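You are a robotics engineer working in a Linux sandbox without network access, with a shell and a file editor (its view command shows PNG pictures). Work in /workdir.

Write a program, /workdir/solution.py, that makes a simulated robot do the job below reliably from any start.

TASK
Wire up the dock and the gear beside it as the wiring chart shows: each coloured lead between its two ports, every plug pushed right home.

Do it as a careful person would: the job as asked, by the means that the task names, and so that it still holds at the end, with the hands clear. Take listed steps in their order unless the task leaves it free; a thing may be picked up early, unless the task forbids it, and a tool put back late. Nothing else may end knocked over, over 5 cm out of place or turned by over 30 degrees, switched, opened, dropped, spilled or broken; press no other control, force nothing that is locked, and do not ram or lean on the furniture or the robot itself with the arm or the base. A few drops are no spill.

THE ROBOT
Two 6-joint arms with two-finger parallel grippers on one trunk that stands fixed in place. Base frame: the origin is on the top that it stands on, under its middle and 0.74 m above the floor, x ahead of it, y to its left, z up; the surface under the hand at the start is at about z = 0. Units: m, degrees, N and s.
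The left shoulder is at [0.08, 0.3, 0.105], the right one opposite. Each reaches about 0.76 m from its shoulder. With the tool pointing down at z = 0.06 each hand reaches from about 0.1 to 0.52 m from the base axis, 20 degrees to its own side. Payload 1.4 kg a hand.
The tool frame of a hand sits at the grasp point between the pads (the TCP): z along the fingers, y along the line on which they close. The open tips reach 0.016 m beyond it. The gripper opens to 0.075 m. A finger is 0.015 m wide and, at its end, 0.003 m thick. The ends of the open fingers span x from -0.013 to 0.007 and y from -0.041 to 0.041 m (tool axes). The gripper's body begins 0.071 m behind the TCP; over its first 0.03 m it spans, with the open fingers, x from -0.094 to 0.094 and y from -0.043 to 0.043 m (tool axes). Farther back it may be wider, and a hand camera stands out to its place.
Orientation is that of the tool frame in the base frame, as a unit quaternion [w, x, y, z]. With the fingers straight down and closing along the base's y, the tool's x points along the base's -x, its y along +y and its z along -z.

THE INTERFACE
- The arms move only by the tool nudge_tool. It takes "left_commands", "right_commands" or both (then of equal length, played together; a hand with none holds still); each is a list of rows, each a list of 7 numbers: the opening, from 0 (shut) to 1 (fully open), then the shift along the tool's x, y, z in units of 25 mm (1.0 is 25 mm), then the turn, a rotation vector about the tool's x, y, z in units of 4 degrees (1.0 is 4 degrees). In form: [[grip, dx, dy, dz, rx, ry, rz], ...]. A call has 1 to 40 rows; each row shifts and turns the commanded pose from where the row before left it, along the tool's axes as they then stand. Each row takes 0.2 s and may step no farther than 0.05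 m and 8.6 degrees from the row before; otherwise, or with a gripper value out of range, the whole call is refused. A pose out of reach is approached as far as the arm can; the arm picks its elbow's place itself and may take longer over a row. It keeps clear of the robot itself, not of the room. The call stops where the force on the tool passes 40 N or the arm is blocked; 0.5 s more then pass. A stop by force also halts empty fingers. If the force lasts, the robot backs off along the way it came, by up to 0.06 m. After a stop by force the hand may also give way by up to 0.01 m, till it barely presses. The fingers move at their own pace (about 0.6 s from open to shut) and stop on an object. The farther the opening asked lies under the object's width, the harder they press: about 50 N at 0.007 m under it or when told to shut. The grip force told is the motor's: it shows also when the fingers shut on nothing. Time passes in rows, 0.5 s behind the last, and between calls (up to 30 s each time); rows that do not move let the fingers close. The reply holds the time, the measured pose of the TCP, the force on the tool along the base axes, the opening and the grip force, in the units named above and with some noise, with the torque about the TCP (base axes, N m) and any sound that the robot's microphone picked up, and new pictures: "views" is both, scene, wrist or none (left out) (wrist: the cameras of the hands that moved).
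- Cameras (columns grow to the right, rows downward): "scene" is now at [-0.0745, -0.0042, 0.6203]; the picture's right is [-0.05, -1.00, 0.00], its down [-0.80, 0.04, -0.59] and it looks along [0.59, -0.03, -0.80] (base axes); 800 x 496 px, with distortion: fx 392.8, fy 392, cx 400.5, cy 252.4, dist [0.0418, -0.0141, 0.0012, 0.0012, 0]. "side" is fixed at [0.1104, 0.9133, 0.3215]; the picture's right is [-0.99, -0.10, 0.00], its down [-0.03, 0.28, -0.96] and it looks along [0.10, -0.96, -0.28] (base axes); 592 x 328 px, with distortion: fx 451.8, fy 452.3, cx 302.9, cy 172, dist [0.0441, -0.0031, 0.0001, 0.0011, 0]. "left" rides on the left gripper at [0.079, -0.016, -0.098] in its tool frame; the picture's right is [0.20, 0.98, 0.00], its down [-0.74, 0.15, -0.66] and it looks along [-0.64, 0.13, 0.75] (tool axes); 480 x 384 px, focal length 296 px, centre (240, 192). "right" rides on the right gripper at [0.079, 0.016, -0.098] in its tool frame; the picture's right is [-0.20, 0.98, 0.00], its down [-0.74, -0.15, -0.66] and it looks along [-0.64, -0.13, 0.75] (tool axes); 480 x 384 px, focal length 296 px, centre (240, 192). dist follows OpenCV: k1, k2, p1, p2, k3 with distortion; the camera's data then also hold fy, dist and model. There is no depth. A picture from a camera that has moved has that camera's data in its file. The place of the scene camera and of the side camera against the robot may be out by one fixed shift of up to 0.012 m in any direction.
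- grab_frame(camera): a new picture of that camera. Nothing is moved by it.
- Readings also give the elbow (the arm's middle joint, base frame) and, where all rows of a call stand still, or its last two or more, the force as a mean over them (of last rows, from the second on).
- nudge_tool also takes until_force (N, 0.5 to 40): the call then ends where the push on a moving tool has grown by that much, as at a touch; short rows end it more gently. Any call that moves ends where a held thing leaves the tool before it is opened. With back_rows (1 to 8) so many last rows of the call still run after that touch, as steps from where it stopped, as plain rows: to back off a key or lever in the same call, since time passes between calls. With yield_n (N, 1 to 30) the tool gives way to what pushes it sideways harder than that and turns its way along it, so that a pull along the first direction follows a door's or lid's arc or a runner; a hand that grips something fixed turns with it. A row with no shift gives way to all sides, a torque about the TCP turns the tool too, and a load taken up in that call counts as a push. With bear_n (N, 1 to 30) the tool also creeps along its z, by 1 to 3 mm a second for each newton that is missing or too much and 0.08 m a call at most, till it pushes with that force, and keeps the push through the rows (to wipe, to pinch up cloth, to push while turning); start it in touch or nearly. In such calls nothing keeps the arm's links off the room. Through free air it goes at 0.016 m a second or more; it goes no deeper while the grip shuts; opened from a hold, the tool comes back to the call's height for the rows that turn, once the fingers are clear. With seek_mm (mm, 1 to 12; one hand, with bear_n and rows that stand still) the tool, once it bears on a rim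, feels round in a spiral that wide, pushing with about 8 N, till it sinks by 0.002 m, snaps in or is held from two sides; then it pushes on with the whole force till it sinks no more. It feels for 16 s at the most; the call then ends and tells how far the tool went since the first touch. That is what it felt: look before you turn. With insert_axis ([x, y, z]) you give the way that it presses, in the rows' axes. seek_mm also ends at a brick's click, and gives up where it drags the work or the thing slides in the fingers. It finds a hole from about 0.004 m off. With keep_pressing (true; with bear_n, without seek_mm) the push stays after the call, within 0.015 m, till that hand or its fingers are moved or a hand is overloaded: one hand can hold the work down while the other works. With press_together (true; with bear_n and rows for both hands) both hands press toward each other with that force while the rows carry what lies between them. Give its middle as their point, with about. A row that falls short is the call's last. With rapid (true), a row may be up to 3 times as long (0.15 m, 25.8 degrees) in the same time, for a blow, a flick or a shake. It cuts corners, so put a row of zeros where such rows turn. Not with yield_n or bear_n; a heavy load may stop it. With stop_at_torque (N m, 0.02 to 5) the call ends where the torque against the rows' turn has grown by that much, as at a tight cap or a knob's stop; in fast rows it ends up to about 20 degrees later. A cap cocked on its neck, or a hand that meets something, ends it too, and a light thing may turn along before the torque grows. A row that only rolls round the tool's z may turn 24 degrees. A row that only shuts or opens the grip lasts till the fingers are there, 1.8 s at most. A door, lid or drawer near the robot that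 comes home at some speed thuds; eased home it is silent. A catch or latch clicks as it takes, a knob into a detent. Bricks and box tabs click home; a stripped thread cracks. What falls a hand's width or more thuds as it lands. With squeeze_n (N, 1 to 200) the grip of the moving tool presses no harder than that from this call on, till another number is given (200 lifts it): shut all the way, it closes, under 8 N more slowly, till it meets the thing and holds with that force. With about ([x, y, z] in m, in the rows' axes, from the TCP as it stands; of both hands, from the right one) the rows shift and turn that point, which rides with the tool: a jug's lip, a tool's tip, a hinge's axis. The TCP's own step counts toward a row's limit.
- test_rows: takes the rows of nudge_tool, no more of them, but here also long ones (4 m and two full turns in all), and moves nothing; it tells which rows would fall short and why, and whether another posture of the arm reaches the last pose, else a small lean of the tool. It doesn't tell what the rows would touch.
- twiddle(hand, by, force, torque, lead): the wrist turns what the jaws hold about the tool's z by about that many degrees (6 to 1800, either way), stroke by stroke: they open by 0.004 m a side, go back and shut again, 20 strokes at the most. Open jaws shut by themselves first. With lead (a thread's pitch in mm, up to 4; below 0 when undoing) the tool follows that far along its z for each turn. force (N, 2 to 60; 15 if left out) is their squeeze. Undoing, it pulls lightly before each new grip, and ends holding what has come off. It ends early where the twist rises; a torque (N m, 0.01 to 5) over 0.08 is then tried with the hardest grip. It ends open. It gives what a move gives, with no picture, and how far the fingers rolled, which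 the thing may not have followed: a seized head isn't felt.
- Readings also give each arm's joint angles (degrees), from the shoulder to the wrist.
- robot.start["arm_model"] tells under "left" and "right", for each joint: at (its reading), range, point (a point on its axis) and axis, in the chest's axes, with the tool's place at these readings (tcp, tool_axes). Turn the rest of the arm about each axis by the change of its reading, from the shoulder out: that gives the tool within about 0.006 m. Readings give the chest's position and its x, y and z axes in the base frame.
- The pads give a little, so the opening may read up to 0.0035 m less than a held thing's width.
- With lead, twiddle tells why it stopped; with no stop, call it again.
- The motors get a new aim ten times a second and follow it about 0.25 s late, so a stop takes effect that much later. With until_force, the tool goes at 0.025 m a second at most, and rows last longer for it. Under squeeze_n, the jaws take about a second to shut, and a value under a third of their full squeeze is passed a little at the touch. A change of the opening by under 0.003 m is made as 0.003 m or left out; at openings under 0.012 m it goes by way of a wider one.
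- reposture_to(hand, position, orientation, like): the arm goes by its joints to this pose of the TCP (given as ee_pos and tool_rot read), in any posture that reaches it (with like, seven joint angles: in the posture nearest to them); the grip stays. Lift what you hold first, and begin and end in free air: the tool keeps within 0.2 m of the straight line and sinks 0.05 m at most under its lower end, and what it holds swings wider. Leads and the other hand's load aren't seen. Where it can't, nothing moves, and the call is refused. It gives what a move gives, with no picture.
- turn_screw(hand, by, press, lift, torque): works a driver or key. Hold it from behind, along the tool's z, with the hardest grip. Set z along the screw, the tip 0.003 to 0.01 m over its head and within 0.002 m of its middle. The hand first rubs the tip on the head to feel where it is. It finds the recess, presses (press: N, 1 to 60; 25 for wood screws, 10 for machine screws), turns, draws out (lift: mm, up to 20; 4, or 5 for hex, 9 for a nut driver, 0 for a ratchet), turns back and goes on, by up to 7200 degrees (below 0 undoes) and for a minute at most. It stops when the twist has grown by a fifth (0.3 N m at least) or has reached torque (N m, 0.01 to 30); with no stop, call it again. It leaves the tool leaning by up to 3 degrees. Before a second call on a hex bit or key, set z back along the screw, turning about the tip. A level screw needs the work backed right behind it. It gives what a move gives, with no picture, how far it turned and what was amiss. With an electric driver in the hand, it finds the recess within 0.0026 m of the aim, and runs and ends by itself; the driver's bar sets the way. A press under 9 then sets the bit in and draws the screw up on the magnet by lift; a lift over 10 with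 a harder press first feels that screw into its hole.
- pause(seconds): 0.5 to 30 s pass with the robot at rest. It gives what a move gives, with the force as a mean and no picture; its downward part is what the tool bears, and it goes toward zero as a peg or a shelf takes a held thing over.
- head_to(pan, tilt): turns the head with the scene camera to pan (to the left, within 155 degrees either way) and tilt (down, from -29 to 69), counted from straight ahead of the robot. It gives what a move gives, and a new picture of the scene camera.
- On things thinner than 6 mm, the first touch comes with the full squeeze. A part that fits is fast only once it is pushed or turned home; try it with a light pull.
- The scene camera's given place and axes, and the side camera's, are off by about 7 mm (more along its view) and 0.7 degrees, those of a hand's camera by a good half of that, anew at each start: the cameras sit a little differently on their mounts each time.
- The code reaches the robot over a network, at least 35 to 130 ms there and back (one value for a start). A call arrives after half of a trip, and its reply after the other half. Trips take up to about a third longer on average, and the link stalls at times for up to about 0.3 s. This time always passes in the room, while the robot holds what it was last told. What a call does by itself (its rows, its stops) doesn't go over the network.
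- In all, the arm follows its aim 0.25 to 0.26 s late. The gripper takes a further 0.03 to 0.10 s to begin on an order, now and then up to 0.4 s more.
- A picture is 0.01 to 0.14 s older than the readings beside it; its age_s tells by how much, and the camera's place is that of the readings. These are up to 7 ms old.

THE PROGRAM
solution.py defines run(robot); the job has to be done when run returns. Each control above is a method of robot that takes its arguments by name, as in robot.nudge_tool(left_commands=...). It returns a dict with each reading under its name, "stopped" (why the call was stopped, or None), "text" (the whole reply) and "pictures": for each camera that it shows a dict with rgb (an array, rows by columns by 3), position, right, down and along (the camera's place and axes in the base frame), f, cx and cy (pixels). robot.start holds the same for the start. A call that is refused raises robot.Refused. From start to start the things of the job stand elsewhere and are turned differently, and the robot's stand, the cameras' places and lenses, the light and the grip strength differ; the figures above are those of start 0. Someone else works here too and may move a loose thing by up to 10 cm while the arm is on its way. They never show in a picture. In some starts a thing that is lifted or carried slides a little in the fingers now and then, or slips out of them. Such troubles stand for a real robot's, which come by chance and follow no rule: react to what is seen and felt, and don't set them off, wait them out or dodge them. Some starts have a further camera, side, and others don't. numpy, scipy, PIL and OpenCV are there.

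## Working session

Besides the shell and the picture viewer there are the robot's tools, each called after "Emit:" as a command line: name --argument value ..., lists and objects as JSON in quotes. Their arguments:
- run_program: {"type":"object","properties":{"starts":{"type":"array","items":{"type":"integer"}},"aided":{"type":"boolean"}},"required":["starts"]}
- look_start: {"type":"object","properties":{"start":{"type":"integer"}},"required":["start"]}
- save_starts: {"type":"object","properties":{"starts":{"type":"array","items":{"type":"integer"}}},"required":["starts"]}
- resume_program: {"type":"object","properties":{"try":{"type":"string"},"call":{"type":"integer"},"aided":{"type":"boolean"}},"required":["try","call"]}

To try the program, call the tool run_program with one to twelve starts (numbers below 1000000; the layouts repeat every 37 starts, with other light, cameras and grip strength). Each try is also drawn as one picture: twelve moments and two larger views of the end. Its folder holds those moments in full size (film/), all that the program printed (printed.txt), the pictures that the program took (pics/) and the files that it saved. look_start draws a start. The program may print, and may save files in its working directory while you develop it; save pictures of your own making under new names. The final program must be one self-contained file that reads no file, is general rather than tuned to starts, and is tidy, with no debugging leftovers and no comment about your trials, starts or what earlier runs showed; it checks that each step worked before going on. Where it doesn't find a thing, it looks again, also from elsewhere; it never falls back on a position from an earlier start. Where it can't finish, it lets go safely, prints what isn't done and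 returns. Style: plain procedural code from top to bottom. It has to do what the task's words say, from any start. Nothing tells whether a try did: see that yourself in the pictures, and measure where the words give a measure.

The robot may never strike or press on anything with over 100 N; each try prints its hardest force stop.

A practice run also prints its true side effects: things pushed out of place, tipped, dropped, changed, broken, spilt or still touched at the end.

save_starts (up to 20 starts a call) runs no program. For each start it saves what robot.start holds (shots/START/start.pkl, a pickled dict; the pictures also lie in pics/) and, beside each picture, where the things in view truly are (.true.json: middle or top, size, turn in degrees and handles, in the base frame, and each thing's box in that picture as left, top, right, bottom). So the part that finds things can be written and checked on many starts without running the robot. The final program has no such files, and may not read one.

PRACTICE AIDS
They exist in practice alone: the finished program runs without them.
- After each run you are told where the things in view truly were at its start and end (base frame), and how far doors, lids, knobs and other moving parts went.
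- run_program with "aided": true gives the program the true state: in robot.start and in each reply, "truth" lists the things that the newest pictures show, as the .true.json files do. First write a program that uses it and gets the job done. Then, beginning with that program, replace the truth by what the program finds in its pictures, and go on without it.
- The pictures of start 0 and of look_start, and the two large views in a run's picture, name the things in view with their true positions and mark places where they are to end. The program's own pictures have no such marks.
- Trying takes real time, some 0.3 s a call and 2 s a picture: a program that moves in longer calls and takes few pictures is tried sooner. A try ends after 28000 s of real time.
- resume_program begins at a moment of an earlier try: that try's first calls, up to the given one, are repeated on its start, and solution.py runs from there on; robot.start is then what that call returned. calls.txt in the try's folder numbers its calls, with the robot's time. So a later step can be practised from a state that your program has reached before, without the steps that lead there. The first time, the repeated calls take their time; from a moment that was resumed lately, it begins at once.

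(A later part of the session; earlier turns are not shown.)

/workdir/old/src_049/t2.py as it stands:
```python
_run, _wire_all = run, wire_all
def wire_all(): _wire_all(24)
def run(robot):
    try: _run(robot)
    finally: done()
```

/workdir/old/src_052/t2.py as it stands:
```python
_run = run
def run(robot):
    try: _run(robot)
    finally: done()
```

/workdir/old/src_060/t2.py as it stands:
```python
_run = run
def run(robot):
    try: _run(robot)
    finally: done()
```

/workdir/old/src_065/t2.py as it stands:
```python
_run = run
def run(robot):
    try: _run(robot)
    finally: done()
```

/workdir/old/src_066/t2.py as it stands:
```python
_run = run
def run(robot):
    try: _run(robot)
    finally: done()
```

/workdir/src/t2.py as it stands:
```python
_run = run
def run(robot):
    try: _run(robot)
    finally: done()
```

View /workdir/v/a.png

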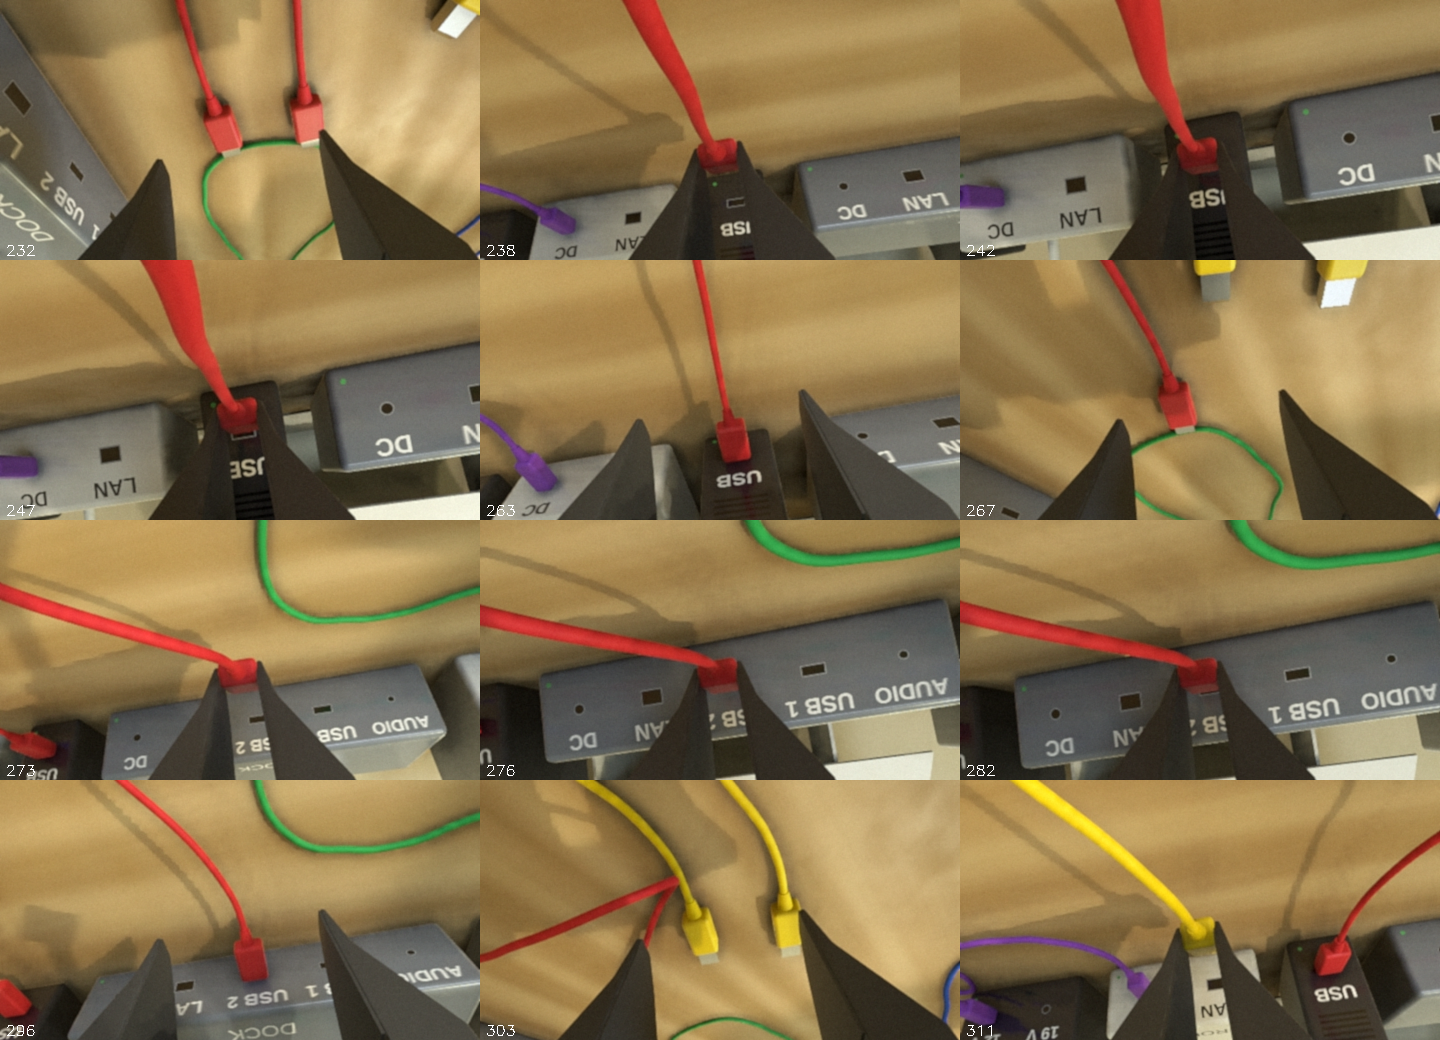

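```bash
cd /workdir; rm -f v/a.png; python3 - <<'E'
import cv2,numpy as np
ims=[]
for n in (594,626,635,673,679,682,690,729,730,752,766,805,807,837,847,860,871,887):
    im=cv2.imread(f'runs/067_start230/pics/{n:03d}_right.png')[:240]
    cv2.putText(im,str(n),(5,235),0,.5,(255,255,255),1); ims.append(im)
cv2.imwrite('v/a.png',np.vstack([np.hstack(ims[i:i+3]) for i in range(0,len(ims),3)]))
E
```

```text
(no output)
```

View /workdir/v/a.png

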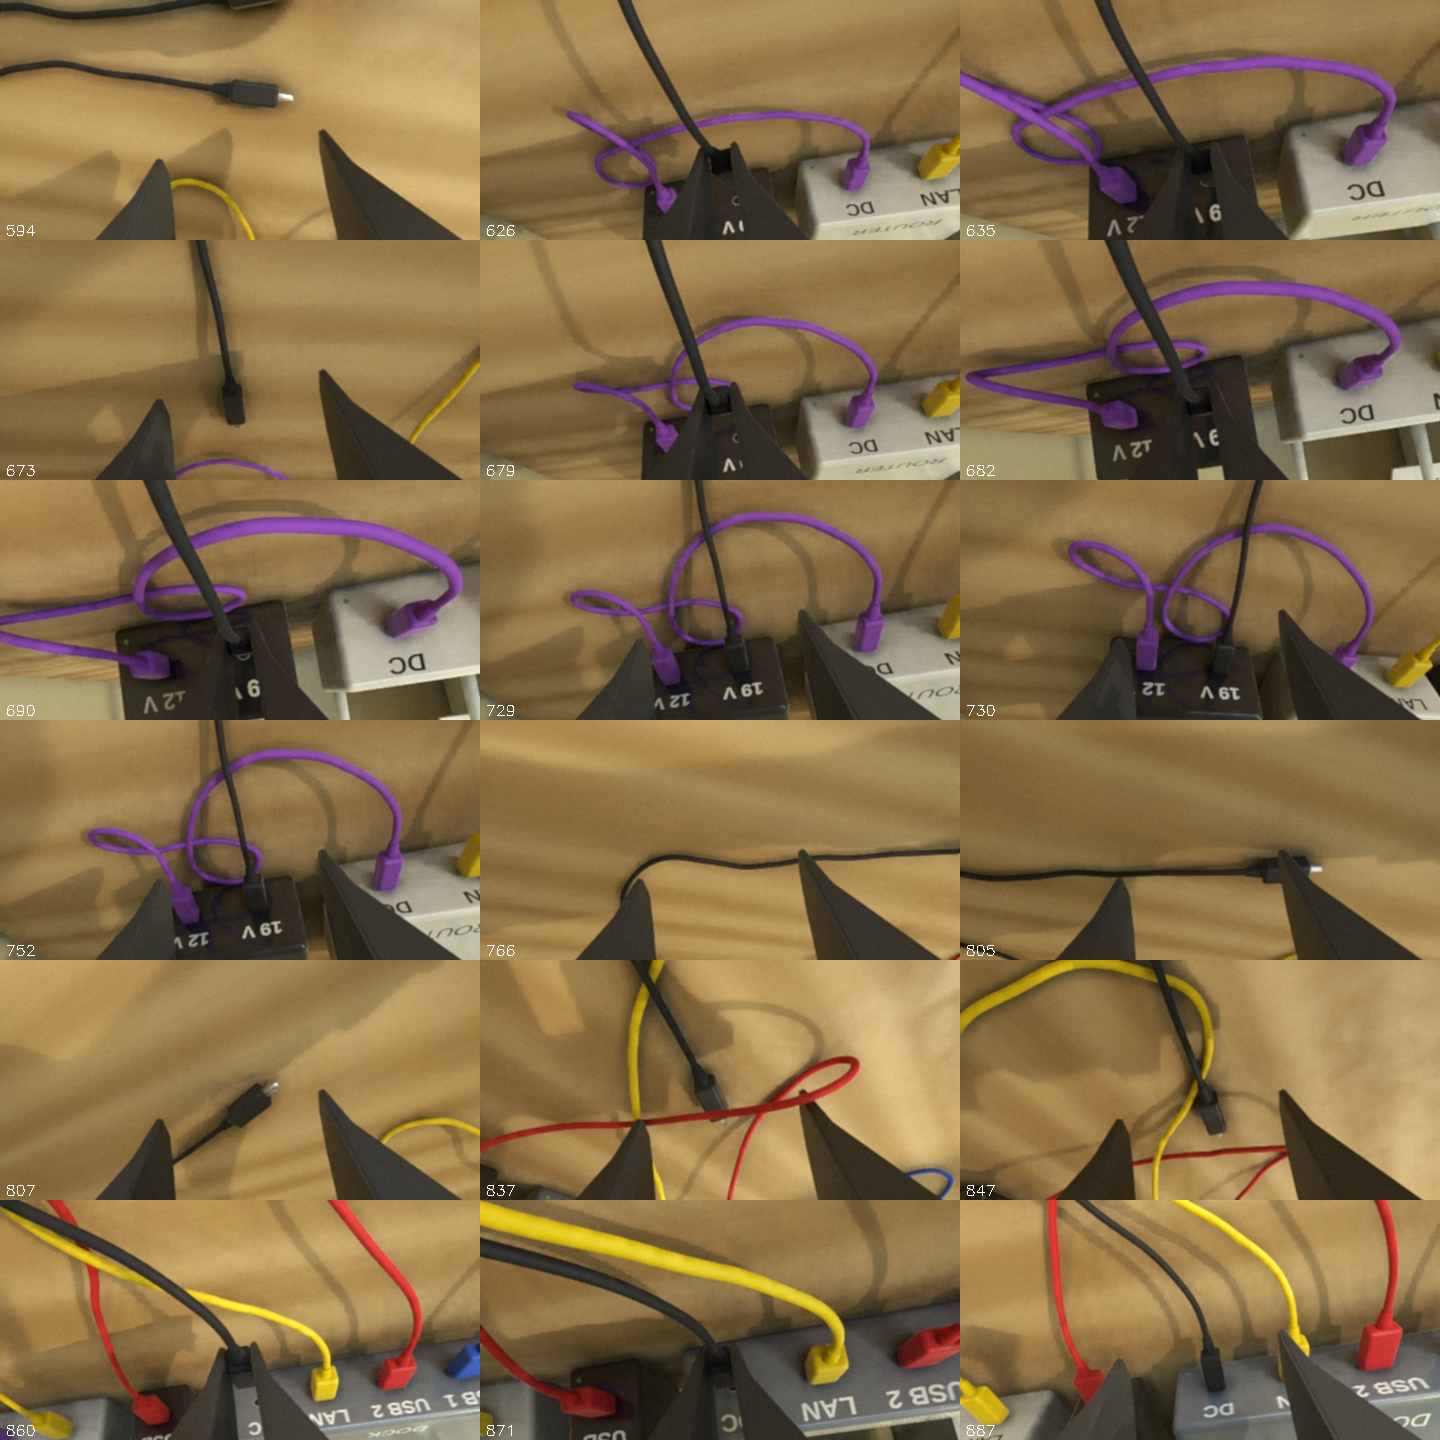

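```bash
cd /workdir; ./mkfinal; cmp solution.py runs/067_start222/solution.py && echo same; cat > dev/purp.py <<'E'
import sys,glob,cv2,numpy as np,os
ims=[]
for d in sorted(glob.glob('runs/%03d_*'%int(sys.argv[1]))):
    fs=sorted(glob.glob(d+'/pics/*_right.png'),key=lambda f:int(os.path.basename(f).split('_')[0]))
    im=cv2.imread(fs[-2])[90:250,60:480]
    cv2.putText(im,d[-3:],(5,15),0,.5,(255,255,255),1); ims.append(cv2.resize(im,None,fx=1.2,fy=1.2,interpolation=cv2.INTER_CUBIC))
while len(ims)%3: ims.append(ims[0]*0)
cv2.imwrite('v/a.png',np.vstack([np.hstack(ims[i:i+3]) for i in range(0,len(ims),3)]))
E
rm -f v/a.png; python3 dev/purp.py 67
```

```text
same
```

View /workdir/v/a.png

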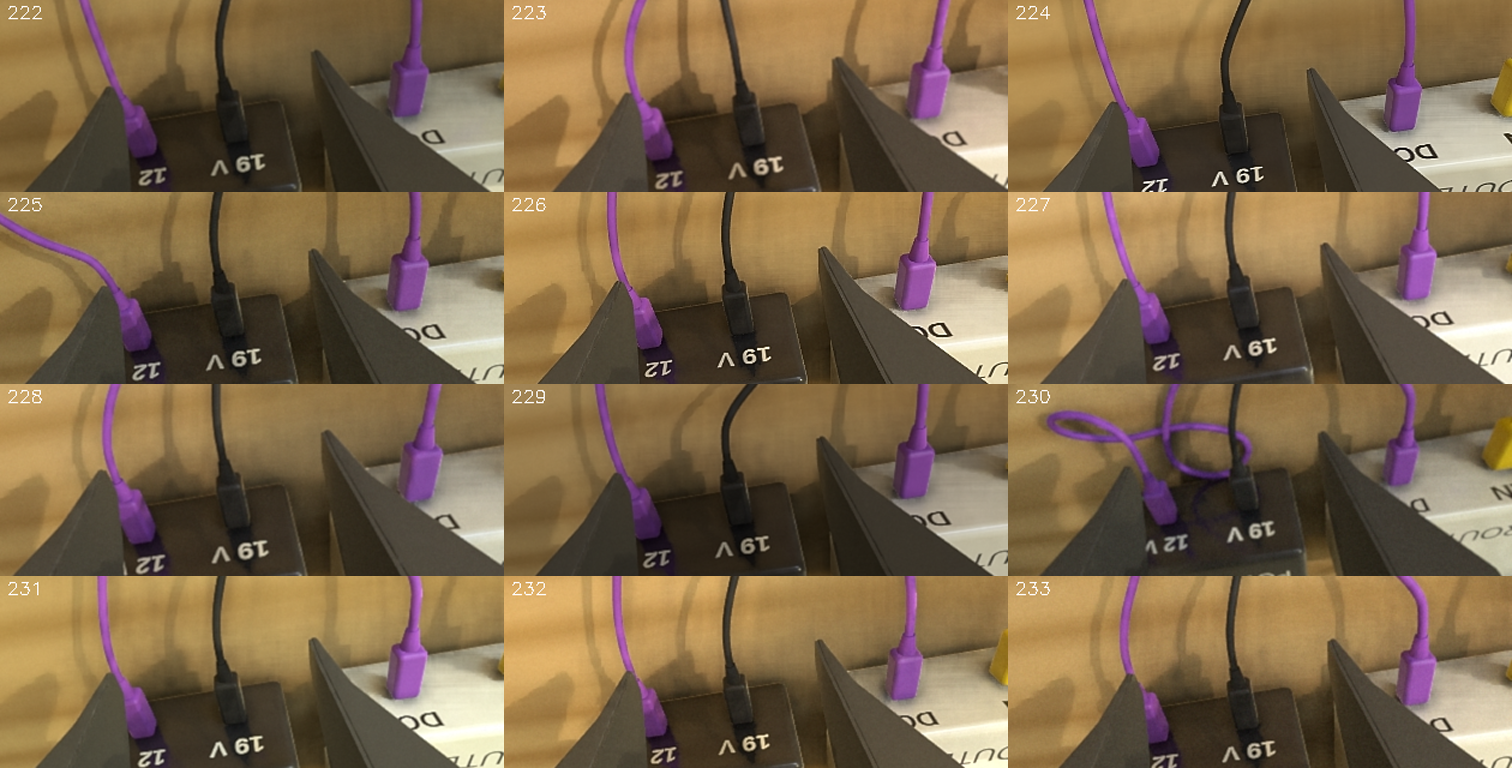

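Emit:
run_program --starts '[234,235,236,237,238,239,240,241,242,243,244,245]'

```text
start 234: the program ran to its end; ended at 916 s after 710 calls; force stops 0; side effects: none; picture: runs/069_start234/film.png
truly, at the start (base frame, m): green lead middle [0.41, 0.149, 0.005]; green plug middle [0.461, 0.238, 0.006], turned 0.0 degrees; green plug middle [0.513, 0.23, 0.006], turned 0.0 degrees; blue lead middle [0.349, 0.009, 0.003]; blue plug middle [0.242, 0.11, 0.006], turned 37.0 degrees; blue plug middle [0.289, 0.135, 0.006], turned 37.0 degrees; red lead middle [0.311, -0.276, 0.003]; red plug middle [0.357, -0.137, 0.006], turned -30.0 degrees; red plug middle [0.399, -0.17, 0.006], turned -27.0 degrees; yellow lead middle [0.281, -0.32, 0.004]; yellow plug middle [0.227, -0.182, 0.007], turned 12.0 degrees; yellow plug middle [0.28, -0.178, 0.007], turned 14.0 degrees; black lead middle [0.101, -0.488, 0.003]; black plug middle [0.156, -0.352, 0.007], turned -32.0 degrees; black plug middle [0.196, -0.386, 0.007], turned -32.0 degrees; purple lead middle [0.321, -0.629, 0.003]
truly, at the end (base frame, m): green lead middle [0.37, 0.042, 0.016]; green plug middle [0.458, 0.145, 0.03], turned -90.0 degrees; green plug middle [0.458, -0.085, 0.03], turned -90.0 degrees; blue lead middle [0.32, -0.061, 0.012]; blue plug middle [0.455, 0.025, 0.03], turned -90.0 degrees; blue plug middle [0.455, -0.135, 0.03], turned -90.0 degrees; red lead middle [0.336, -0.316, 0.013]; red plug middle [0.456, -0.185, 0.03], turned -90.0 degrees; red plug middle [0.455, -0.367, 0.03], turned -90.0 degrees; yellow lead middle [0.328, -0.342, 0.012]; yellow plug middle [0.457, -0.235, 0.03], turned -90.0 degrees; yellow plug middle [0.457, -0.452, 0.03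], turned -90.0 degrees; black lead middle [0.339, -0.443, 0.014]; black plug middle [0.456, -0.285, 0.029], turned -90.0 degrees; black plug middle [0.456, -0.596, 0.03], turned -90.0 degrees; purple lead middle [0.319, -0.581, 0.011]

start 235: the program ran to its end; ended at 766 s after 601 calls; force stops 0; side effects: none; picture: runs/069_start235/film.png
truly, at the start (base frame, m): green lead middle [0.345, 0.381, 0.003]; green plug middle [0.389, 0.523, 0.006], turned -27.0 degrees; green plug middle [0.432, 0.493, 0.006], turned -27.0 degrees; blue lead middle [0.204, 0.329, 0.003]; blue plug middle [0.133, 0.462, 0.006], turned 6.0 degrees; blue plug middle [0.185, 0.459, 0.006], turned 6.0 degrees; red lead middle [0.348, 0.048, 0.003]; red plug middle [0.321, 0.171, 0.006], turned 20.0 degrees; red plug middle [0.373, 0.18, 0.006], turned 20.0 degrees; yellow lead middle [0.244, 0.07, 0.003]; yellow plug middle [0.192, 0.211, 0.007], turned 4.0 degrees; yellow plug middle [0.244, 0.207, 0.007], turned 4.0 degrees; black lead middle [0.182, -0.179, 0.003]; black plug middle [0.228, -0.039, 0.007], turned -28.0 degrees; black plug middle [0.27, -0.071, 0.007], turned -28.0 degrees; purple lead middle [0.41, -0.184, 0.003]
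truly, at the end (base frame, m): green lead middle [0.326, 0.426, 0.013]; green plug middle [0.458, 0.545, 0.03], turned -90.0 degrees; green plug middle [0.458, 0.315, 0.03], turned -90.0 degrees; blue lead middle [0.412, 0.292, 0.013]; blue plug middle [0.455, 0.425, 0.029], turned -89.0 degrees; blue plug middle [0.455, 0.265, 0.03], turned -90.0 degrees; red lead middle [0.331, 0.135, 0.012]; red plug middle [0.456, 0.215, 0.03], turned -90.0 degrees; red plug middle [0.455, 0.033, 0.03], turned -90.0 degrees; yellow lead middle [0.326, 0.046, 0.014]; yellow plug middle [0.457, 0.165, 0.03], turned -90.0 degrees; yellow plug middle [0.458, -0.052, 0.03], turned -90.0 degrees; black lead middle [0.34, -0.043, 0.012]; black plug middle [0.456, 0.115, 0.03], turned -89.0 degrees; black plug middle [0.456, -0.196, 0.03], turned -90.0 degrees; purple lead middle [0.332, -0.19, 0.012]

start 236: the program ran to its end; ended at 1394 s after 1375 calls; force stops 0; side effects: none; picture: runs/069_start236/film.png
truly, at the start (base frame, m): green lead middle [0.368, 0.005, 0.003]; green plug middle [0.322, 0.147, 0.006], turned 8.0 degrees; green plug middle [0.375, 0.147, 0.006], turned 8.0 degrees; blue lead middle [0.139, -0.008, 0.003]; blue plug middle [0.196, 0.126, 0.006], turned -33.0 degrees; blue plug middle [0.236, 0.091, 0.006], turned -33.0 degrees; red lead middle [0.37, -0.396, 0.003]; red plug middle [0.372, -0.258, 0.006], turned -11.0 degrees; red plug middle [0.42, -0.259, 0.006], turned -15.0 degrees; yellow lead middle [0.284, -0.335, 0.003]; yellow plug middle [0.246, -0.189, 0.007], turned 6.0 degrees; yellow plug middle [0.299, -0.197, 0.007], turned 4.0 degrees; black lead middle [0.159, -0.518, 0.003]; black plug middle [0.145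, -0.372, 0.007], turned -4.0 degrees; black plug middle [0.196, -0.384, 0.007], turned -4.0 degrees; purple lead middle [0.433, -0.659, 0.003]
truly, at the end (base frame, m): green lead middle [0.327, 0.02, 0.013]; green plug middle [0.458, 0.145, 0.03], turned -90.0 degrees; green plug middle [0.458, -0.085, 0.03], turned -90.0 degrees; blue lead middle [0.32, -0.057, 0.012]; blue plug middle [0.456, 0.025, 0.03], turned -90.0 degrees; blue plug middle [0.455, -0.135, 0.03], turned -90.0 degrees; red lead middle [0.328, -0.303, 0.011]; red plug middle [0.455, -0.185, 0.03], turned -90.0 degrees; red plug middle [0.455, -0.367, 0.03], turned -90.0 degrees; yellow lead middle [0.333, -0.344, 0.013]; yellow plug middle [0.457, -0.235, 0.03], turned -90.0 degrees; yellow plug middle [0.458, -0.452, 0.03], turned -90.0 degrees; black lead middle [0.339, -0.443, 0.015]; black plug middle [0.455, -0.285, 0.031], turned -89.0 degrees; black plug middle [0.456, -0.596, 0.03], turned -90.0 degrees; purple lead middle [0.319, -0.569, 0.011]

start 237: the program ran to its end; ended at 1023 s after 909 calls; force stops 0; side effects: none; picture: runs/069_start237/film.png
truly, at the start (base frame, m): green lead middle [0.439, 0.176, 0.024]; green plug middle [0.376, 0.295, 0.006], turned 32.0 degrees; green plug middle [0.425, 0.316, 0.006], turned 32.0 degrees; blue lead middle [0.372, 0.245, 0.003]; blue plug middle [0.341, 0.389, 0.006], turned 2.0 degrees; blue plug middle [0.393, 0.383, 0.006], turned 2.0 degrees; red lead middle [0.316, -0.158, 0.003]; red plug middle [0.366, -0.021, 0.006], turned -30.0 degrees; red plug middle [0.407, -0.054, 0.006], turned -30.0 degrees; yellow lead middle [0.194, -0.185, 0.004]; yellow plug middle [0.208, -0.039, 0.007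], turned -15.0 degrees; yellow plug middle [0.256, -0.06, 0.007], turned -15.0 degrees; black lead middle [0.173, -0.333, 0.003]; black plug middle [0.163, -0.187, 0.007], turned -6.0 degrees; black plug middle [0.213, -0.2, 0.007], turned -6.0 degrees; purple lead middle [0.357, -0.377, 0.003]
truly, at the end (base frame, m): green lead middle [0.342, 0.208, 0.011]; green plug middle [0.458, 0.345, 0.03], turned -89.0 degrees; green plug middle [0.458, 0.115, 0.03], turned -90.0 degrees; blue lead middle [0.375, 0.169, 0.015]; blue plug middle [0.455, 0.225, 0.03], turned -90.0 degrees; blue plug middle [0.455, 0.065, 0.03], turned -90.0 degrees; red lead middle [0.325, -0.097, 0.011]; red plug middle [0.456, 0.015, 0.03], turned -90.0 degrees; red plug middle [0.455, -0.167, 0.03], turned -91.0 degrees; yellow lead middle [0.37, -0.151, 0.017]; yellow plug middle [0.457, -0.035, 0.03], turned -90.0 degrees; yellow plug middle [0.458, -0.252, 0.03], turned -90.0 degrees; black lead middle [0.339, -0.243, 0.015]; black plug middle [0.456, -0.085, 0.03], turned -90.0 degrees; black plug middle [0.456, -0.396, 0.03], turned -90.0 degrees; purple lead middle [0.319, -0.381, 0.012]

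start 238: the program ran to its end; ended at 1162 s after 850 calls; force stops 1, the hardest at 40 N; side effects: none; picture: runs/069_start238/film.png
truly, at the start (base frame, m): green lead middle [0.43, 0.47, 0.003]; green plug middle [0.376, 0.601, 0.006], turned 25.0 degrees; green plug middle [0.426, 0.615, 0.006], turned 25.0 degrees; blue lead middle [0.204, 0.334, 0.003]; blue plug middle [0.146, 0.468, 0.006], turned 13.0 degrees; blue plug middle [0.199, 0.473, 0.006], turned 13.0 degrees; red lead middle [0.334, 0.061, 0.003]; red plug middle [0.355, 0.206, 0.006], turned -18.0 degrees; red plug middle [0.401, 0.183, 0.006], turned -18.0 degrees; yellow lead middle [0.183, 0.083, 0.003]; yellow plug middle [0.252, 0.215, 0.007], turned -37.0 degrees; yellow plug middle [0.288, 0.178, 0.007], turned -37.0 degrees; black lead middle [0.335, -0.266, 0.003]; black plug middle [0.309, -0.122, 0.007], turned 0.0 degrees; black plug middle [0.361, -0.13, 0.007], turned 0.0 degrees; purple lead middle [0.435, -0.26, 0.003]
truly, at the end (base frame, m): green lead middle [0.333, 0.435, 0.012]; green plug middle [0.458, 0.545, 0.03], turned -90.0 degrees; green plug middle [0.458, 0.315, 0.03], turned -90.0 degrees; blue lead middle [0.321, 0.333, 0.012]; blue plug middle [0.455, 0.425, 0.029], turned -90.0 degrees; blue plug middle [0.455, 0.265, 0.03], turned -90.0 degrees; red lead middle [0.326, 0.106, 0.013]; red plug middle [0.455, 0.215, 0.03], turned -90.0 degrees; red plug middle [0.455, 0.033, 0.03], turned -90.0 degrees; yellow lead middle [0.327, 0.063, 0.012]; yellow plug middle [0.457, 0.165, 0.03], turned -90.0 degrees; yellow plug middle [0.457, -0.052, 0.03], turned -90.0 degrees; black lead middle [0.369, -0.042, 0.015]; black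 plug middle [0.456, -0.196, 0.03], turned -90.0 degrees; black plug middle [0.456, 0.115, 0.03], turned -90.0 degrees; purple lead middle [0.321, -0.193, 0.011]

start 239: the program ran to its end; ended at 1355 s after 944 calls; force stops 10, the hardest at 53 N; side effects: none; picture: runs/069_start239/film.png
truly, at the start (base frame, m): green lead middle [0.367, 0.092, 0.003]; green plug middle [0.36, 0.241, 0.006], turned -7.0 degrees; green plug middle [0.41, 0.227, 0.006], turned -7.0 degrees; blue lead middle [0.319, 0.227, 0.003]; blue plug middle [0.358, 0.342, 0.006], turned 2.0 degrees; blue plug middle [0.411, 0.335, 0.006], turned 2.0 degrees; red lead middle [0.39, -0.072, 0.003]; red plug middle [0.376, 0.073, 0.006], turned -4.0 degrees; red plug middle [0.427, 0.062, 0.006], turned -5.0 degrees; yellow lead middle [0.227, -0.176, 0.003]; yellow plug middle [0.222, -0.027, 0.007], turned -8.0 degrees; yellow plug middle [0.272, -0.042, 0.007], turned -8.0 degrees; black lead middle [0.155, -0.393, 0.003]; black plug middle [0.22, -0.261, 0.007], turned -36.0 degrees; black plug middle [0.257, -0.298, 0.007], turned -36.0 degrees; purple lead middle [0.379, -0.448, 0.003]
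truly, at the end (base frame, m): green lead middle [0.416, 0.175, 0.018]; green plug middle [0.458, 0.115, 0.03], turned -90.0 degrees; green plug middle [0.458, 0.345, 0.03], turned -90.0 degrees; blue lead middle [0.331, 0.179, 0.011]; blue plug middle [0.455, 0.225, 0.03], turned -90.0 degrees; blue plug middle [0.455, 0.065, 0.03], turned -90.0 degrees; red lead middle [0.326, -0.093, 0.012]; red plug middle [0.455, 0.015, 0.03], turned -90.0 degrees; red plug middle [0.455, -0.167, 0.03], turned -90.0 degrees; yellow lead middle [0.324, -0.148, 0.014]; yellow plug middle [0.458, -0.035, 0.03], turned -90.0 degrees; yellow plug middle [0.457, -0.252, 0.03], turned -90.0 degrees; black lead middle [0.339, -0.24, 0.014]; black plug middle [0.455, -0.085, 0.029], turned -90.0 degrees; black plug middle [0.456, -0.396, 0.03], turned -90.0 degrees; purple lead middle [0.318, -0.379, 0.011]

start 240: the program ran to its end; ended at 925 s after 806 calls; force stops 1, the hardest at 40 N; side effects: none; picture: runs/069_start240/film.png
truly, at the start (base frame, m): green lead middle [0.329, 0.164, 0.003]; green plug middle [0.4, 0.296, 0.006], turned -38.0 degrees; green plug middle [0.436, 0.257, 0.006], turned -38.0 degrees; blue lead middle [0.165, 0.102, 0.003]; blue plug middle [0.154, 0.248, 0.006], turned -6.0 degrees; blue plug middle [0.205, 0.235, 0.006], turned -6.0 degrees; red lead middle [0.441, -0.154, 0.003]; red plug middle [0.404, -0.027, 0.006], turned 27.0 degrees; red plug middle [0.454, -0.011, 0.006], turned 26.0 degrees; yellow lead middle [0.22, -0.19, 0.003]; yellow plug middle [0.203, -0.038, 0.007], turned -16.0 degrees; yellow plug middle [0.251, -0.06, 0.007], turned -16.0 degrees; black lead middle [0.138, -0.416, 0.003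]; black plug middle [0.137, -0.269, 0.007], turned -10.0 degrees; black plug middle [0.187, -0.286, 0.007], turned -10.0 degrees; purple lead middle [0.32, -0.52, 0.003]
truly, at the end (base frame, m): green lead middle [0.326, 0.125, 0.014]; green plug middle [0.458, 0.245, 0.03], turned -89.0 degrees; green plug middle [0.458, 0.015, 0.03], turned -90.0 degrees; blue lead middle [0.32, 0.039, 0.012]; blue plug middle [0.455, 0.125, 0.03], turned -90.0 degrees; blue plug middle [0.455, -0.035, 0.03], turned -90.0 degrees; red lead middle [0.397, -0.18, 0.011]; red plug middle [0.455, -0.085, 0.03], turned -90.0 degrees; red plug middle [0.455, -0.267, 0.031], turned -89.0 degrees; yellow lead middle [0.327, -0.259, 0.013]; yellow plug middle [0.458, -0.135, 0.03], turned -90.0 degrees; yellow plug middle [0.458, -0.352, 0.03], turned -90.0 degrees; black lead middle [0.339, -0.342, 0.014]; black plug middle [0.456, -0.185, 0.03], turned -90.0 degrees; black plug middle [0.455, -0.496, 0.03], turned -91.0 degrees; purple lead middle [0.319, -0.481, 0.012]

start 241: the program ran to its end; ended at 774 s after 575 calls; force stops 0; side effects: none; picture: runs/069_start241/film.png
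truly, at the start (base frame, m): green lead middle [0.296, 0.341, 0.003]; green plug middle [0.344, 0.483, 0.006], turned -26.0 degrees; green plug middle [0.385, 0.451, 0.006], turned -30.0 degrees; blue lead middle [0.236, 0.31, 0.004]; blue plug middle [0.173, 0.444, 0.006], turned 15.0 degrees; red lead middle [0.374, -0.07, 0.003]; red plug middle [0.358, 0.075, 0.006], turned -4.0 degrees; red plug middle [0.409, 0.064, 0.006], turned -4.0 degrees; yellow lead middle [0.225, 0.038, 0.003]; yellow plug middle [0.209, 0.189, 0.007], turned -22.0 degrees; yellow plug middle [0.254, 0.162, 0.007], turned -22.0 degrees; black lead middle [0.202, -0.196, 0.003]; black plug middle [0.151, -0.059, 0.007], turned 10.0 degrees; black plug middle [0.204, -0.057, 0.007], turned 10.0 degrees; purple lead middle [0.442, -0.322, 0.003]; purple plug middle [0.4, -0.192, 0.007], turned 25.0 degrees
truly, at the end (base frame, m): green lead middle [0.326, 0.326, 0.014]; green plug middle [0.458, 0.445, 0.03], turned -90.0 degrees; green plug middle [0.458, 0.215, 0.03], turned -90.0 degrees; blue lead middle [0.32, 0.238, 0.012]; blue plug middle [0.455, 0.325, 0.03], turned -90.0 degrees; blue plug middle [0.455, 0.165, 0.03], turned -90.0 degrees; red lead middle [0.323, 0.014, 0.011]; red plug middle [0.455, 0.115, 0.03], turned -90.0 degrees; red plug middle [0.455, -0.067, 0.03], turned -90.0 degrees; yellow lead middle [0.328, -0.062, 0.013]; yellow plug middle [0.457, 0.065, 0.03], turned -90.0 degrees; yellow plug middle [0.457, -0.152, 0.03], turned -91.0 degrees; black lead middle [0.368, -0.139, 0.017]; black plug middle [0.456, -0.296, 0.03], turned -90.0 degrees; black plug middle [0.456, 0.015, 0.03], turned -90.0 degrees; purple lead middle [0.32, -0.265, 0.011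]

start 242: the program ran to its end; ended at 1258 s after 1052 calls; force stops 2, the hardest at 40 N; side effects: none; picture: runs/069_start242/film.png
truly, at the start (base frame, m): green lead middle [0.232, 0.021, 0.004]; green plug middle [0.278, 0.165, 0.006], turned -21.0 degrees; green plug middle [0.317, 0.13, 0.006], turned -26.0 degrees; blue lead middle [0.252, 0.109, 0.004]; blue plug middle [0.256, 0.26, 0.006], turned -12.0 degrees; blue plug middle [0.303, 0.232, 0.006], turned -9.0 degrees; red lead middle [0.291, -0.2, 0.003]; red plug middle [0.318, -0.055, 0.006], turned -21.0 degrees; red plug middle [0.363, -0.082, 0.006], turned -21.0 degrees; yellow lead middle [0.201, -0.279, 0.003]; yellow plug middle [0.174, -0.133, 0.007], turned 1.0 degrees; yellow plug middle [0.226, -0.14, 0.007], turned -3.0 degrees; black lead middle [0.261, -0.532, 0.003]; black plug middle [0.231, -0.396, 0.007], turned 24.0 degrees; purple lead middle [0.367, -0.527, 0.003]; purple plug middle [0.311, -0.397, 0.007], turned 20.0 degrees
truly, at the end (base frame, m): green lead middle [0.277, 0.124, 0.011]; green plug middle [0.408, 0.245, 0.029], turned -90.0 degrees; green plug middle [0.408, 0.015, 0.03], turned -90.0 degrees; blue lead middle [0.27, 0.04, 0.014]; blue plug middle [0.405, 0.125, 0.031], turned -90.0 degrees; blue plug middle [0.405, -0.035, 0.03], turned -90.0 degrees; red lead middle [0.28, -0.177, 0.014]; red plug middle [0.405, -0.085, 0.03], turned -90.0 degrees; red plug middle [0.405, -0.267, 0.031], turned -90.0 degrees; yellow lead middle [0.278, -0.259, 0.011]; yellow plug middle [0.407, -0.135, 0.03], turned -89.0 degrees; yellow plug middle [0.407, -0.352, 0.03], turned -90.0 degrees; black lead middle [0.29, -0.345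, 0.01]; black plug middle [0.406, -0.185, 0.03], turned -89.0 degrees; black plug middle [0.406, -0.496, 0.03], turned -91.0 degrees; purple lead middle [0.272, -0.489, 0.011]

start 243: the program ran to its end; ended at 952 s after 766 calls; force stops 0; side effects: none; picture: runs/069_start243/film.png
truly, at the start (base frame, m): green lead middle [0.409, 0.238, 0.004]; green plug middle [0.333, 0.309, 0.006], turned 87.0 degrees; green plug middle [0.326, 0.368, 0.006], turned 49.0 degrees; blue lead middle [0.26, -0.062, 0.003]; blue plug middle [0.195, 0.073, 0.006], turned 8.0 degrees; blue plug middle [0.247, 0.072, 0.006], turned 8.0 degrees; red lead middle [0.367, -0.407, 0.003]; red plug middle [0.35, -0.282, 0.006], turned 25.0 degrees; red plug middle [0.401, -0.267, 0.006], turned 25.0 degrees; yellow lead middle [0.257, -0.311, 0.003]; yellow plug middle [0.203, -0.173, 0.007], turned 11.0 degrees; yellow plug middle [0.255, -0.17, 0.007], turned 11.0 degrees; black lead middle [0.124, -0.526, 0.003]; black plug middle [0.197, -0.407, 0.007], turned -20.0 degrees; purple lead middle [0.432, -0.58, 0.003]; purple plug middle [0.399, -0.441, 0.007], turned 12.0 degrees
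truly, at the end (base frame, m): green lead middle [0.368, 0.026, 0.023]; green plug middle [0.458, 0.145, 0.03], turned -89.0 degrees; green plug middle [0.458, -0.085, 0.03], turned -90.0 degrees; blue lead middle [0.322, -0.072, 0.012]; blue plug middle [0.455, 0.025, 0.03], turned -90.0 degrees; blue plug middle [0.455, -0.135, 0.03], turned -90.0 degrees; red lead middle [0.357, -0.323, 0.023]; red plug middle [0.455, -0.185, 0.03], turned -90.0 degrees; red plug middle [0.455, -0.367, 0.03], turned -90.0 degrees; yellow lead middle [0.349, -0.334, 0.019]; yellow plug middle [0.458, -0.235, 0.03], turned -90.0 degrees; yellow plug middle [0.457, -0.452, 0.03], turned -90.0 degrees; black lead middle [0.338, -0.438, 0.024]; black plug middle [0.456, -0.285, 0.03], turned -90.0 degrees; black plug middle [0.456, -0.596, 0.03], turned -90.0 degrees; purple lead middle [0.32, -0.563, 0.012]

start 244: the program ran to its end; ended at 791 s after 673 calls; force stops 0; side effects: none; picture: runs/069_start244/film.png
truly, at the start (base frame, m): green lead middle [0.355, 0.096, 0.003]; green plug middle [0.382, 0.243, 0.006], turned -20.0 degrees; green plug middle [0.428, 0.217, 0.006], turned -20.0 degrees; blue lead middle [0.141, 0.084, 0.003]; blue plug middle [0.164, 0.229, 0.006], turned -19.0 degrees; blue plug middle [0.211, 0.204, 0.006], turned -19.0 degrees; red lead middle [0.309, -0.228, 0.006]; red plug middle [0.335, -0.084, 0.006], turned -15.0 degrees; red plug middle [0.379, -0.11, 0.006], turned -27.0 degrees; yellow lead middle [0.222, -0.183, 0.003]; yellow plug middle [0.218, -0.034, 0.007], turned -6.0 degrees; yellow plug middle [0.268, -0.051, 0.007], turned -8.0 degrees; black lead middle [0.119, -0.452, 0.003]; black plug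 middle [0.159, -0.311, 0.007], turned -26.0 degrees; black plug middle [0.202, -0.34, 0.007], turned -26.0 degrees; purple lead middle [0.294, -0.487, 0.003]
truly, at the end (base frame, m): green lead middle [0.327, 0.125, 0.013]; green plug middle [0.458, 0.245, 0.03], turned -90.0 degrees; green plug middle [0.458, 0.015, 0.03], turned -90.0 degrees; blue lead middle [0.32, 0.041, 0.012]; blue plug middle [0.455, 0.125, 0.03], turned -90.0 degrees; blue plug middle [0.455, -0.035, 0.03], turned -90.0 degrees; red lead middle [0.322, -0.18, 0.012]; red plug middle [0.456, -0.085, 0.03], turned -90.0 degrees; red plug middle [0.455, -0.267, 0.03], turned -90.0 degrees; yellow lead middle [0.325, -0.248, 0.014]; yellow plug middle [0.458, -0.135, 0.03], turned -90.0 degrees; yellow plug middle [0.457, -0.352, 0.03], turned -90.0 degrees; black lead middle [0.34, -0.343, 0.013]; black plug middle [0.456, -0.185, 0.03], turned -90.0 degrees; black plug middle [0.456, -0.496, 0.03], turned -90.0 degrees; purple lead middle [0.319, -0.476, 0.012]

start 245: the program ran to its end; ended at 687 s after 474 calls; force stops 0; side effects: none; picture: runs/069_start245/film.png
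truly, at the start (base frame, m): green lead middle [0.336, 0.243, 0.003]; green plug middle [0.341, 0.392, 0.006], turned -12.0 degrees; green plug middle [0.39, 0.374, 0.006], turned -12.0 degrees; blue lead middle [0.272, 0.312, 0.003]; blue plug middle [0.245, 0.456, 0.006], turned 1.0 degrees; blue plug middle [0.297, 0.449, 0.006], turned 1.0 degrees; red lead middle [0.382, -0.161, 0.003]; red plug middle [0.351, -0.018, 0.006], turned 2.0 degrees; red plug middle [0.403, -0.024, 0.006], turned 2.0 degrees; yellow lead middle [0.208, -0.02, 0.003]; yellow plug middle [0.26, 0.119, 0.007], turned -31.0 degrees; yellow plug middle [0.301, 0.086, 0.007], turned -31.0 degrees; black lead middle [0.246, -0.404, 0.004]; black plug middle [0.247, -0.257, 0.007], turned -10.0 degrees; black plug middle [0.295, -0.274, 0.007], turned -11.0 degrees; purple lead middle [0.317, -0.33, 0.003]
truly, at the end (base frame, m): green lead middle [0.328, 0.275, 0.012]; green plug middle [0.458, 0.395, 0.03], turned -89.0 degrees; green plug middle [0.458, 0.165, 0.03], turned -90.0 degrees; blue lead middle [0.321, 0.185, 0.012]; blue plug middle [0.455, 0.275, 0.03], turned -90.0 degrees; blue plug middle [0.455, 0.115, 0.03], turned -90.0 degrees; red lead middle [0.322, -0.034, 0.012]; red plug middle [0.455, 0.065, 0.03], turned -90.0 degrees; red plug middle [0.456, -0.117, 0.03], turned -90.0 degrees; yellow lead middle [0.325, -0.099, 0.014]; yellow plug middle [0.458, 0.015, 0.03], turned -90.0 degrees; yellow plug middle [0.458, -0.202, 0.03], turned -90.0 degrees; black lead middle [0.339, -0.193, 0.014]; black plug middle [0.456, -0.035, 0.03], turned -89.0 degrees; black plug middle [0.456, -0.346, 0.03], turned -90.0 degrees; purple lead middle [0.319, -0.327, 0.011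]
```

```bash
cd /workdir; grep -H . runs/069_*/printed.txt; rm -f v/a.png; python3 dev/purp.py 69; grep -c . runs/069_start239/calls.txt; grep -v "nudge_tool$\|reposture_to$\|head_to$\|test_rows$" runs/069_start239/calls.txt | cut -c1-200 | head -20; ls runs/069_start239/pics | grep png | sort -n | tr '\n' ' '
```

```text
944
000_left.png 000_right.png 000_scene.png 000_side.png 008_scene.png 009_scene.png 010_left.png 011_left.png 012_left.png 014_left.png 015_left.png 016_left.png 018_left.png 019_left.png 021_left.png 022_left.png 051_right.png 053_right.png 054_right.png 055_right.png 057_right.png 085_scene.png 086_right.png 101_right.png 105_right.png 111_right.png 127_right.png 131_scene.png 132_right.png 139_right.png 142_right.png 148_right.png 163_right.png 167_scene.png 168_right.png 182_right.png 186_right.png 191_right.png 206_right.png 210_scene.png 211_right.png 226_right.png 229_right.png 235_right.png 252_left.png 255_scene.png 259_right.png 267_right.png 271_right.png 276_right.png 292_right.png 295_scene.png 299_right.png 307_right.png 310_right.png 317_right.png 332_right.png 334_right.png 356_right.png 357_right.png 360_scene.png 361_right.png 370_right.png 382_right.png 396_right.png 403_right.png 406_right.png 411_right.png 427_right.png 430_scene.png 431_left.png 432_left.png 435_right.png 436_right.png 437_right.png 459_right.png 460_right.png 461_right.png 462_right.png 463_right.png 466_left.png 470_right.png 471_right.png 472_right.png 473_right.png 474_right.png 475_right.png 478_scene.png 479_right.png 485_right.png 488_right.png 493_right.png 509_left.png 512_scene.png 513_right.png 519_right.png 522_right.png 527_right.png 542_right.png 545_scene.png 546_left.png 552_left.png 555_left.png 560_left.png 575_left.png 578_scene.png 579_left.png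 592_left.png 595_left.png 600_left.png 615_left.png 618_scene.png 619_left.png 628_left.png 643_left.png 646_left.png 649_left.png 654_left.png 742_scene.png 746_left.png 761_left.png 764_left.png 769_left.png 783_left.png 787_scene.png 804_right.png 814_right.png 815_right.png 828_right.png 832_right.png 838_right.png 929_scene.png 932_left.png 941_left.png 942_left.png 948_left.png 951_left.png 956_left.png 981_left.png 984_scene.png 985_left.png 986_left.png 987_left.png 988_left.png 989_left.png 992_right.png 993_right.png 994_right.png 995_right.png 996_right.png 997_right.png 998_right.png 
```

View /workdir/v/a.png

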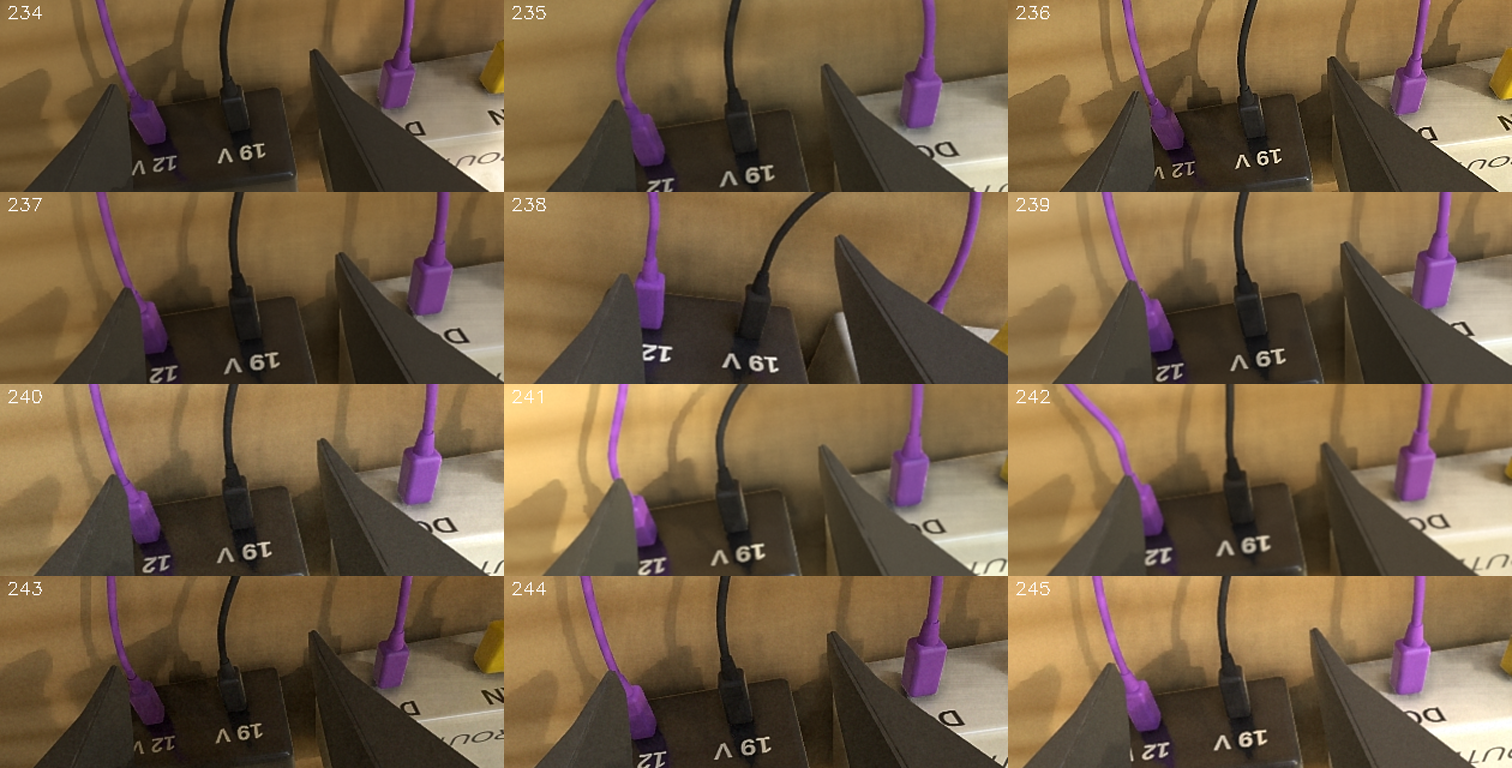

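View /workdir/runs/069_start239/film.png

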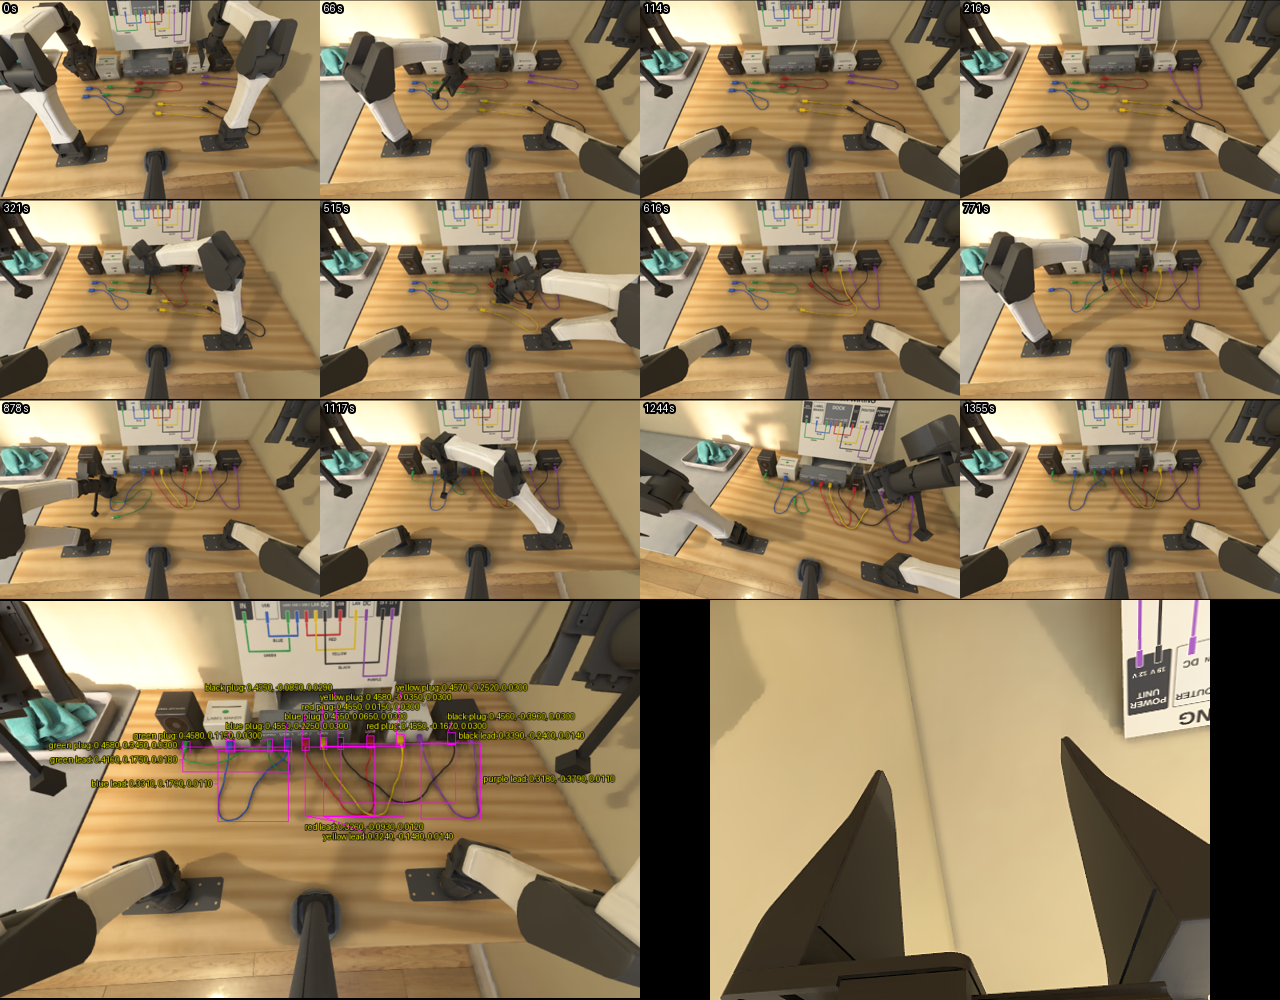

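```bash
cd /workdir; rm -f v/a.png; python3 - <<'E'
import cv2,numpy as np,glob,os
ims=[]
for n in (317,332,334,356,357,361,370,382,396,403,437,459,460,628,643,654,746,783,804,815,838):
    f=[f for f in glob.glob(f'runs/069_start239/pics/{n:03d}_*.png')][0]
    im=cv2.imread(f)[:240]
    cv2.putText(im,os.path.basename(f),(5,235),0,.5,(255,255,255),1); ims.append(im)
fs=sorted(glob.glob('runs/069_start238/pics/*_right.png'),key=lambda f:int(os.path.basename(f).split('_')[0]))
for f in fs[-5:-2]:
    im=cv2.imread(f)[:240]; cv2.putText(im,'238 '+os.path.basename(f),(5,235),0,.5,(255,255,255),1); ims.append(im)
cv2.imwrite('v/a.png',cv2.resize(np.vstack([np.hstack(ims[i:i+4]) for i in range(0,len(ims),4)]),None,fx=.85,fy=.85,interpolation=cv2.INTER_AREA))
E
./mk t2.py
```

```text
(no output)
```

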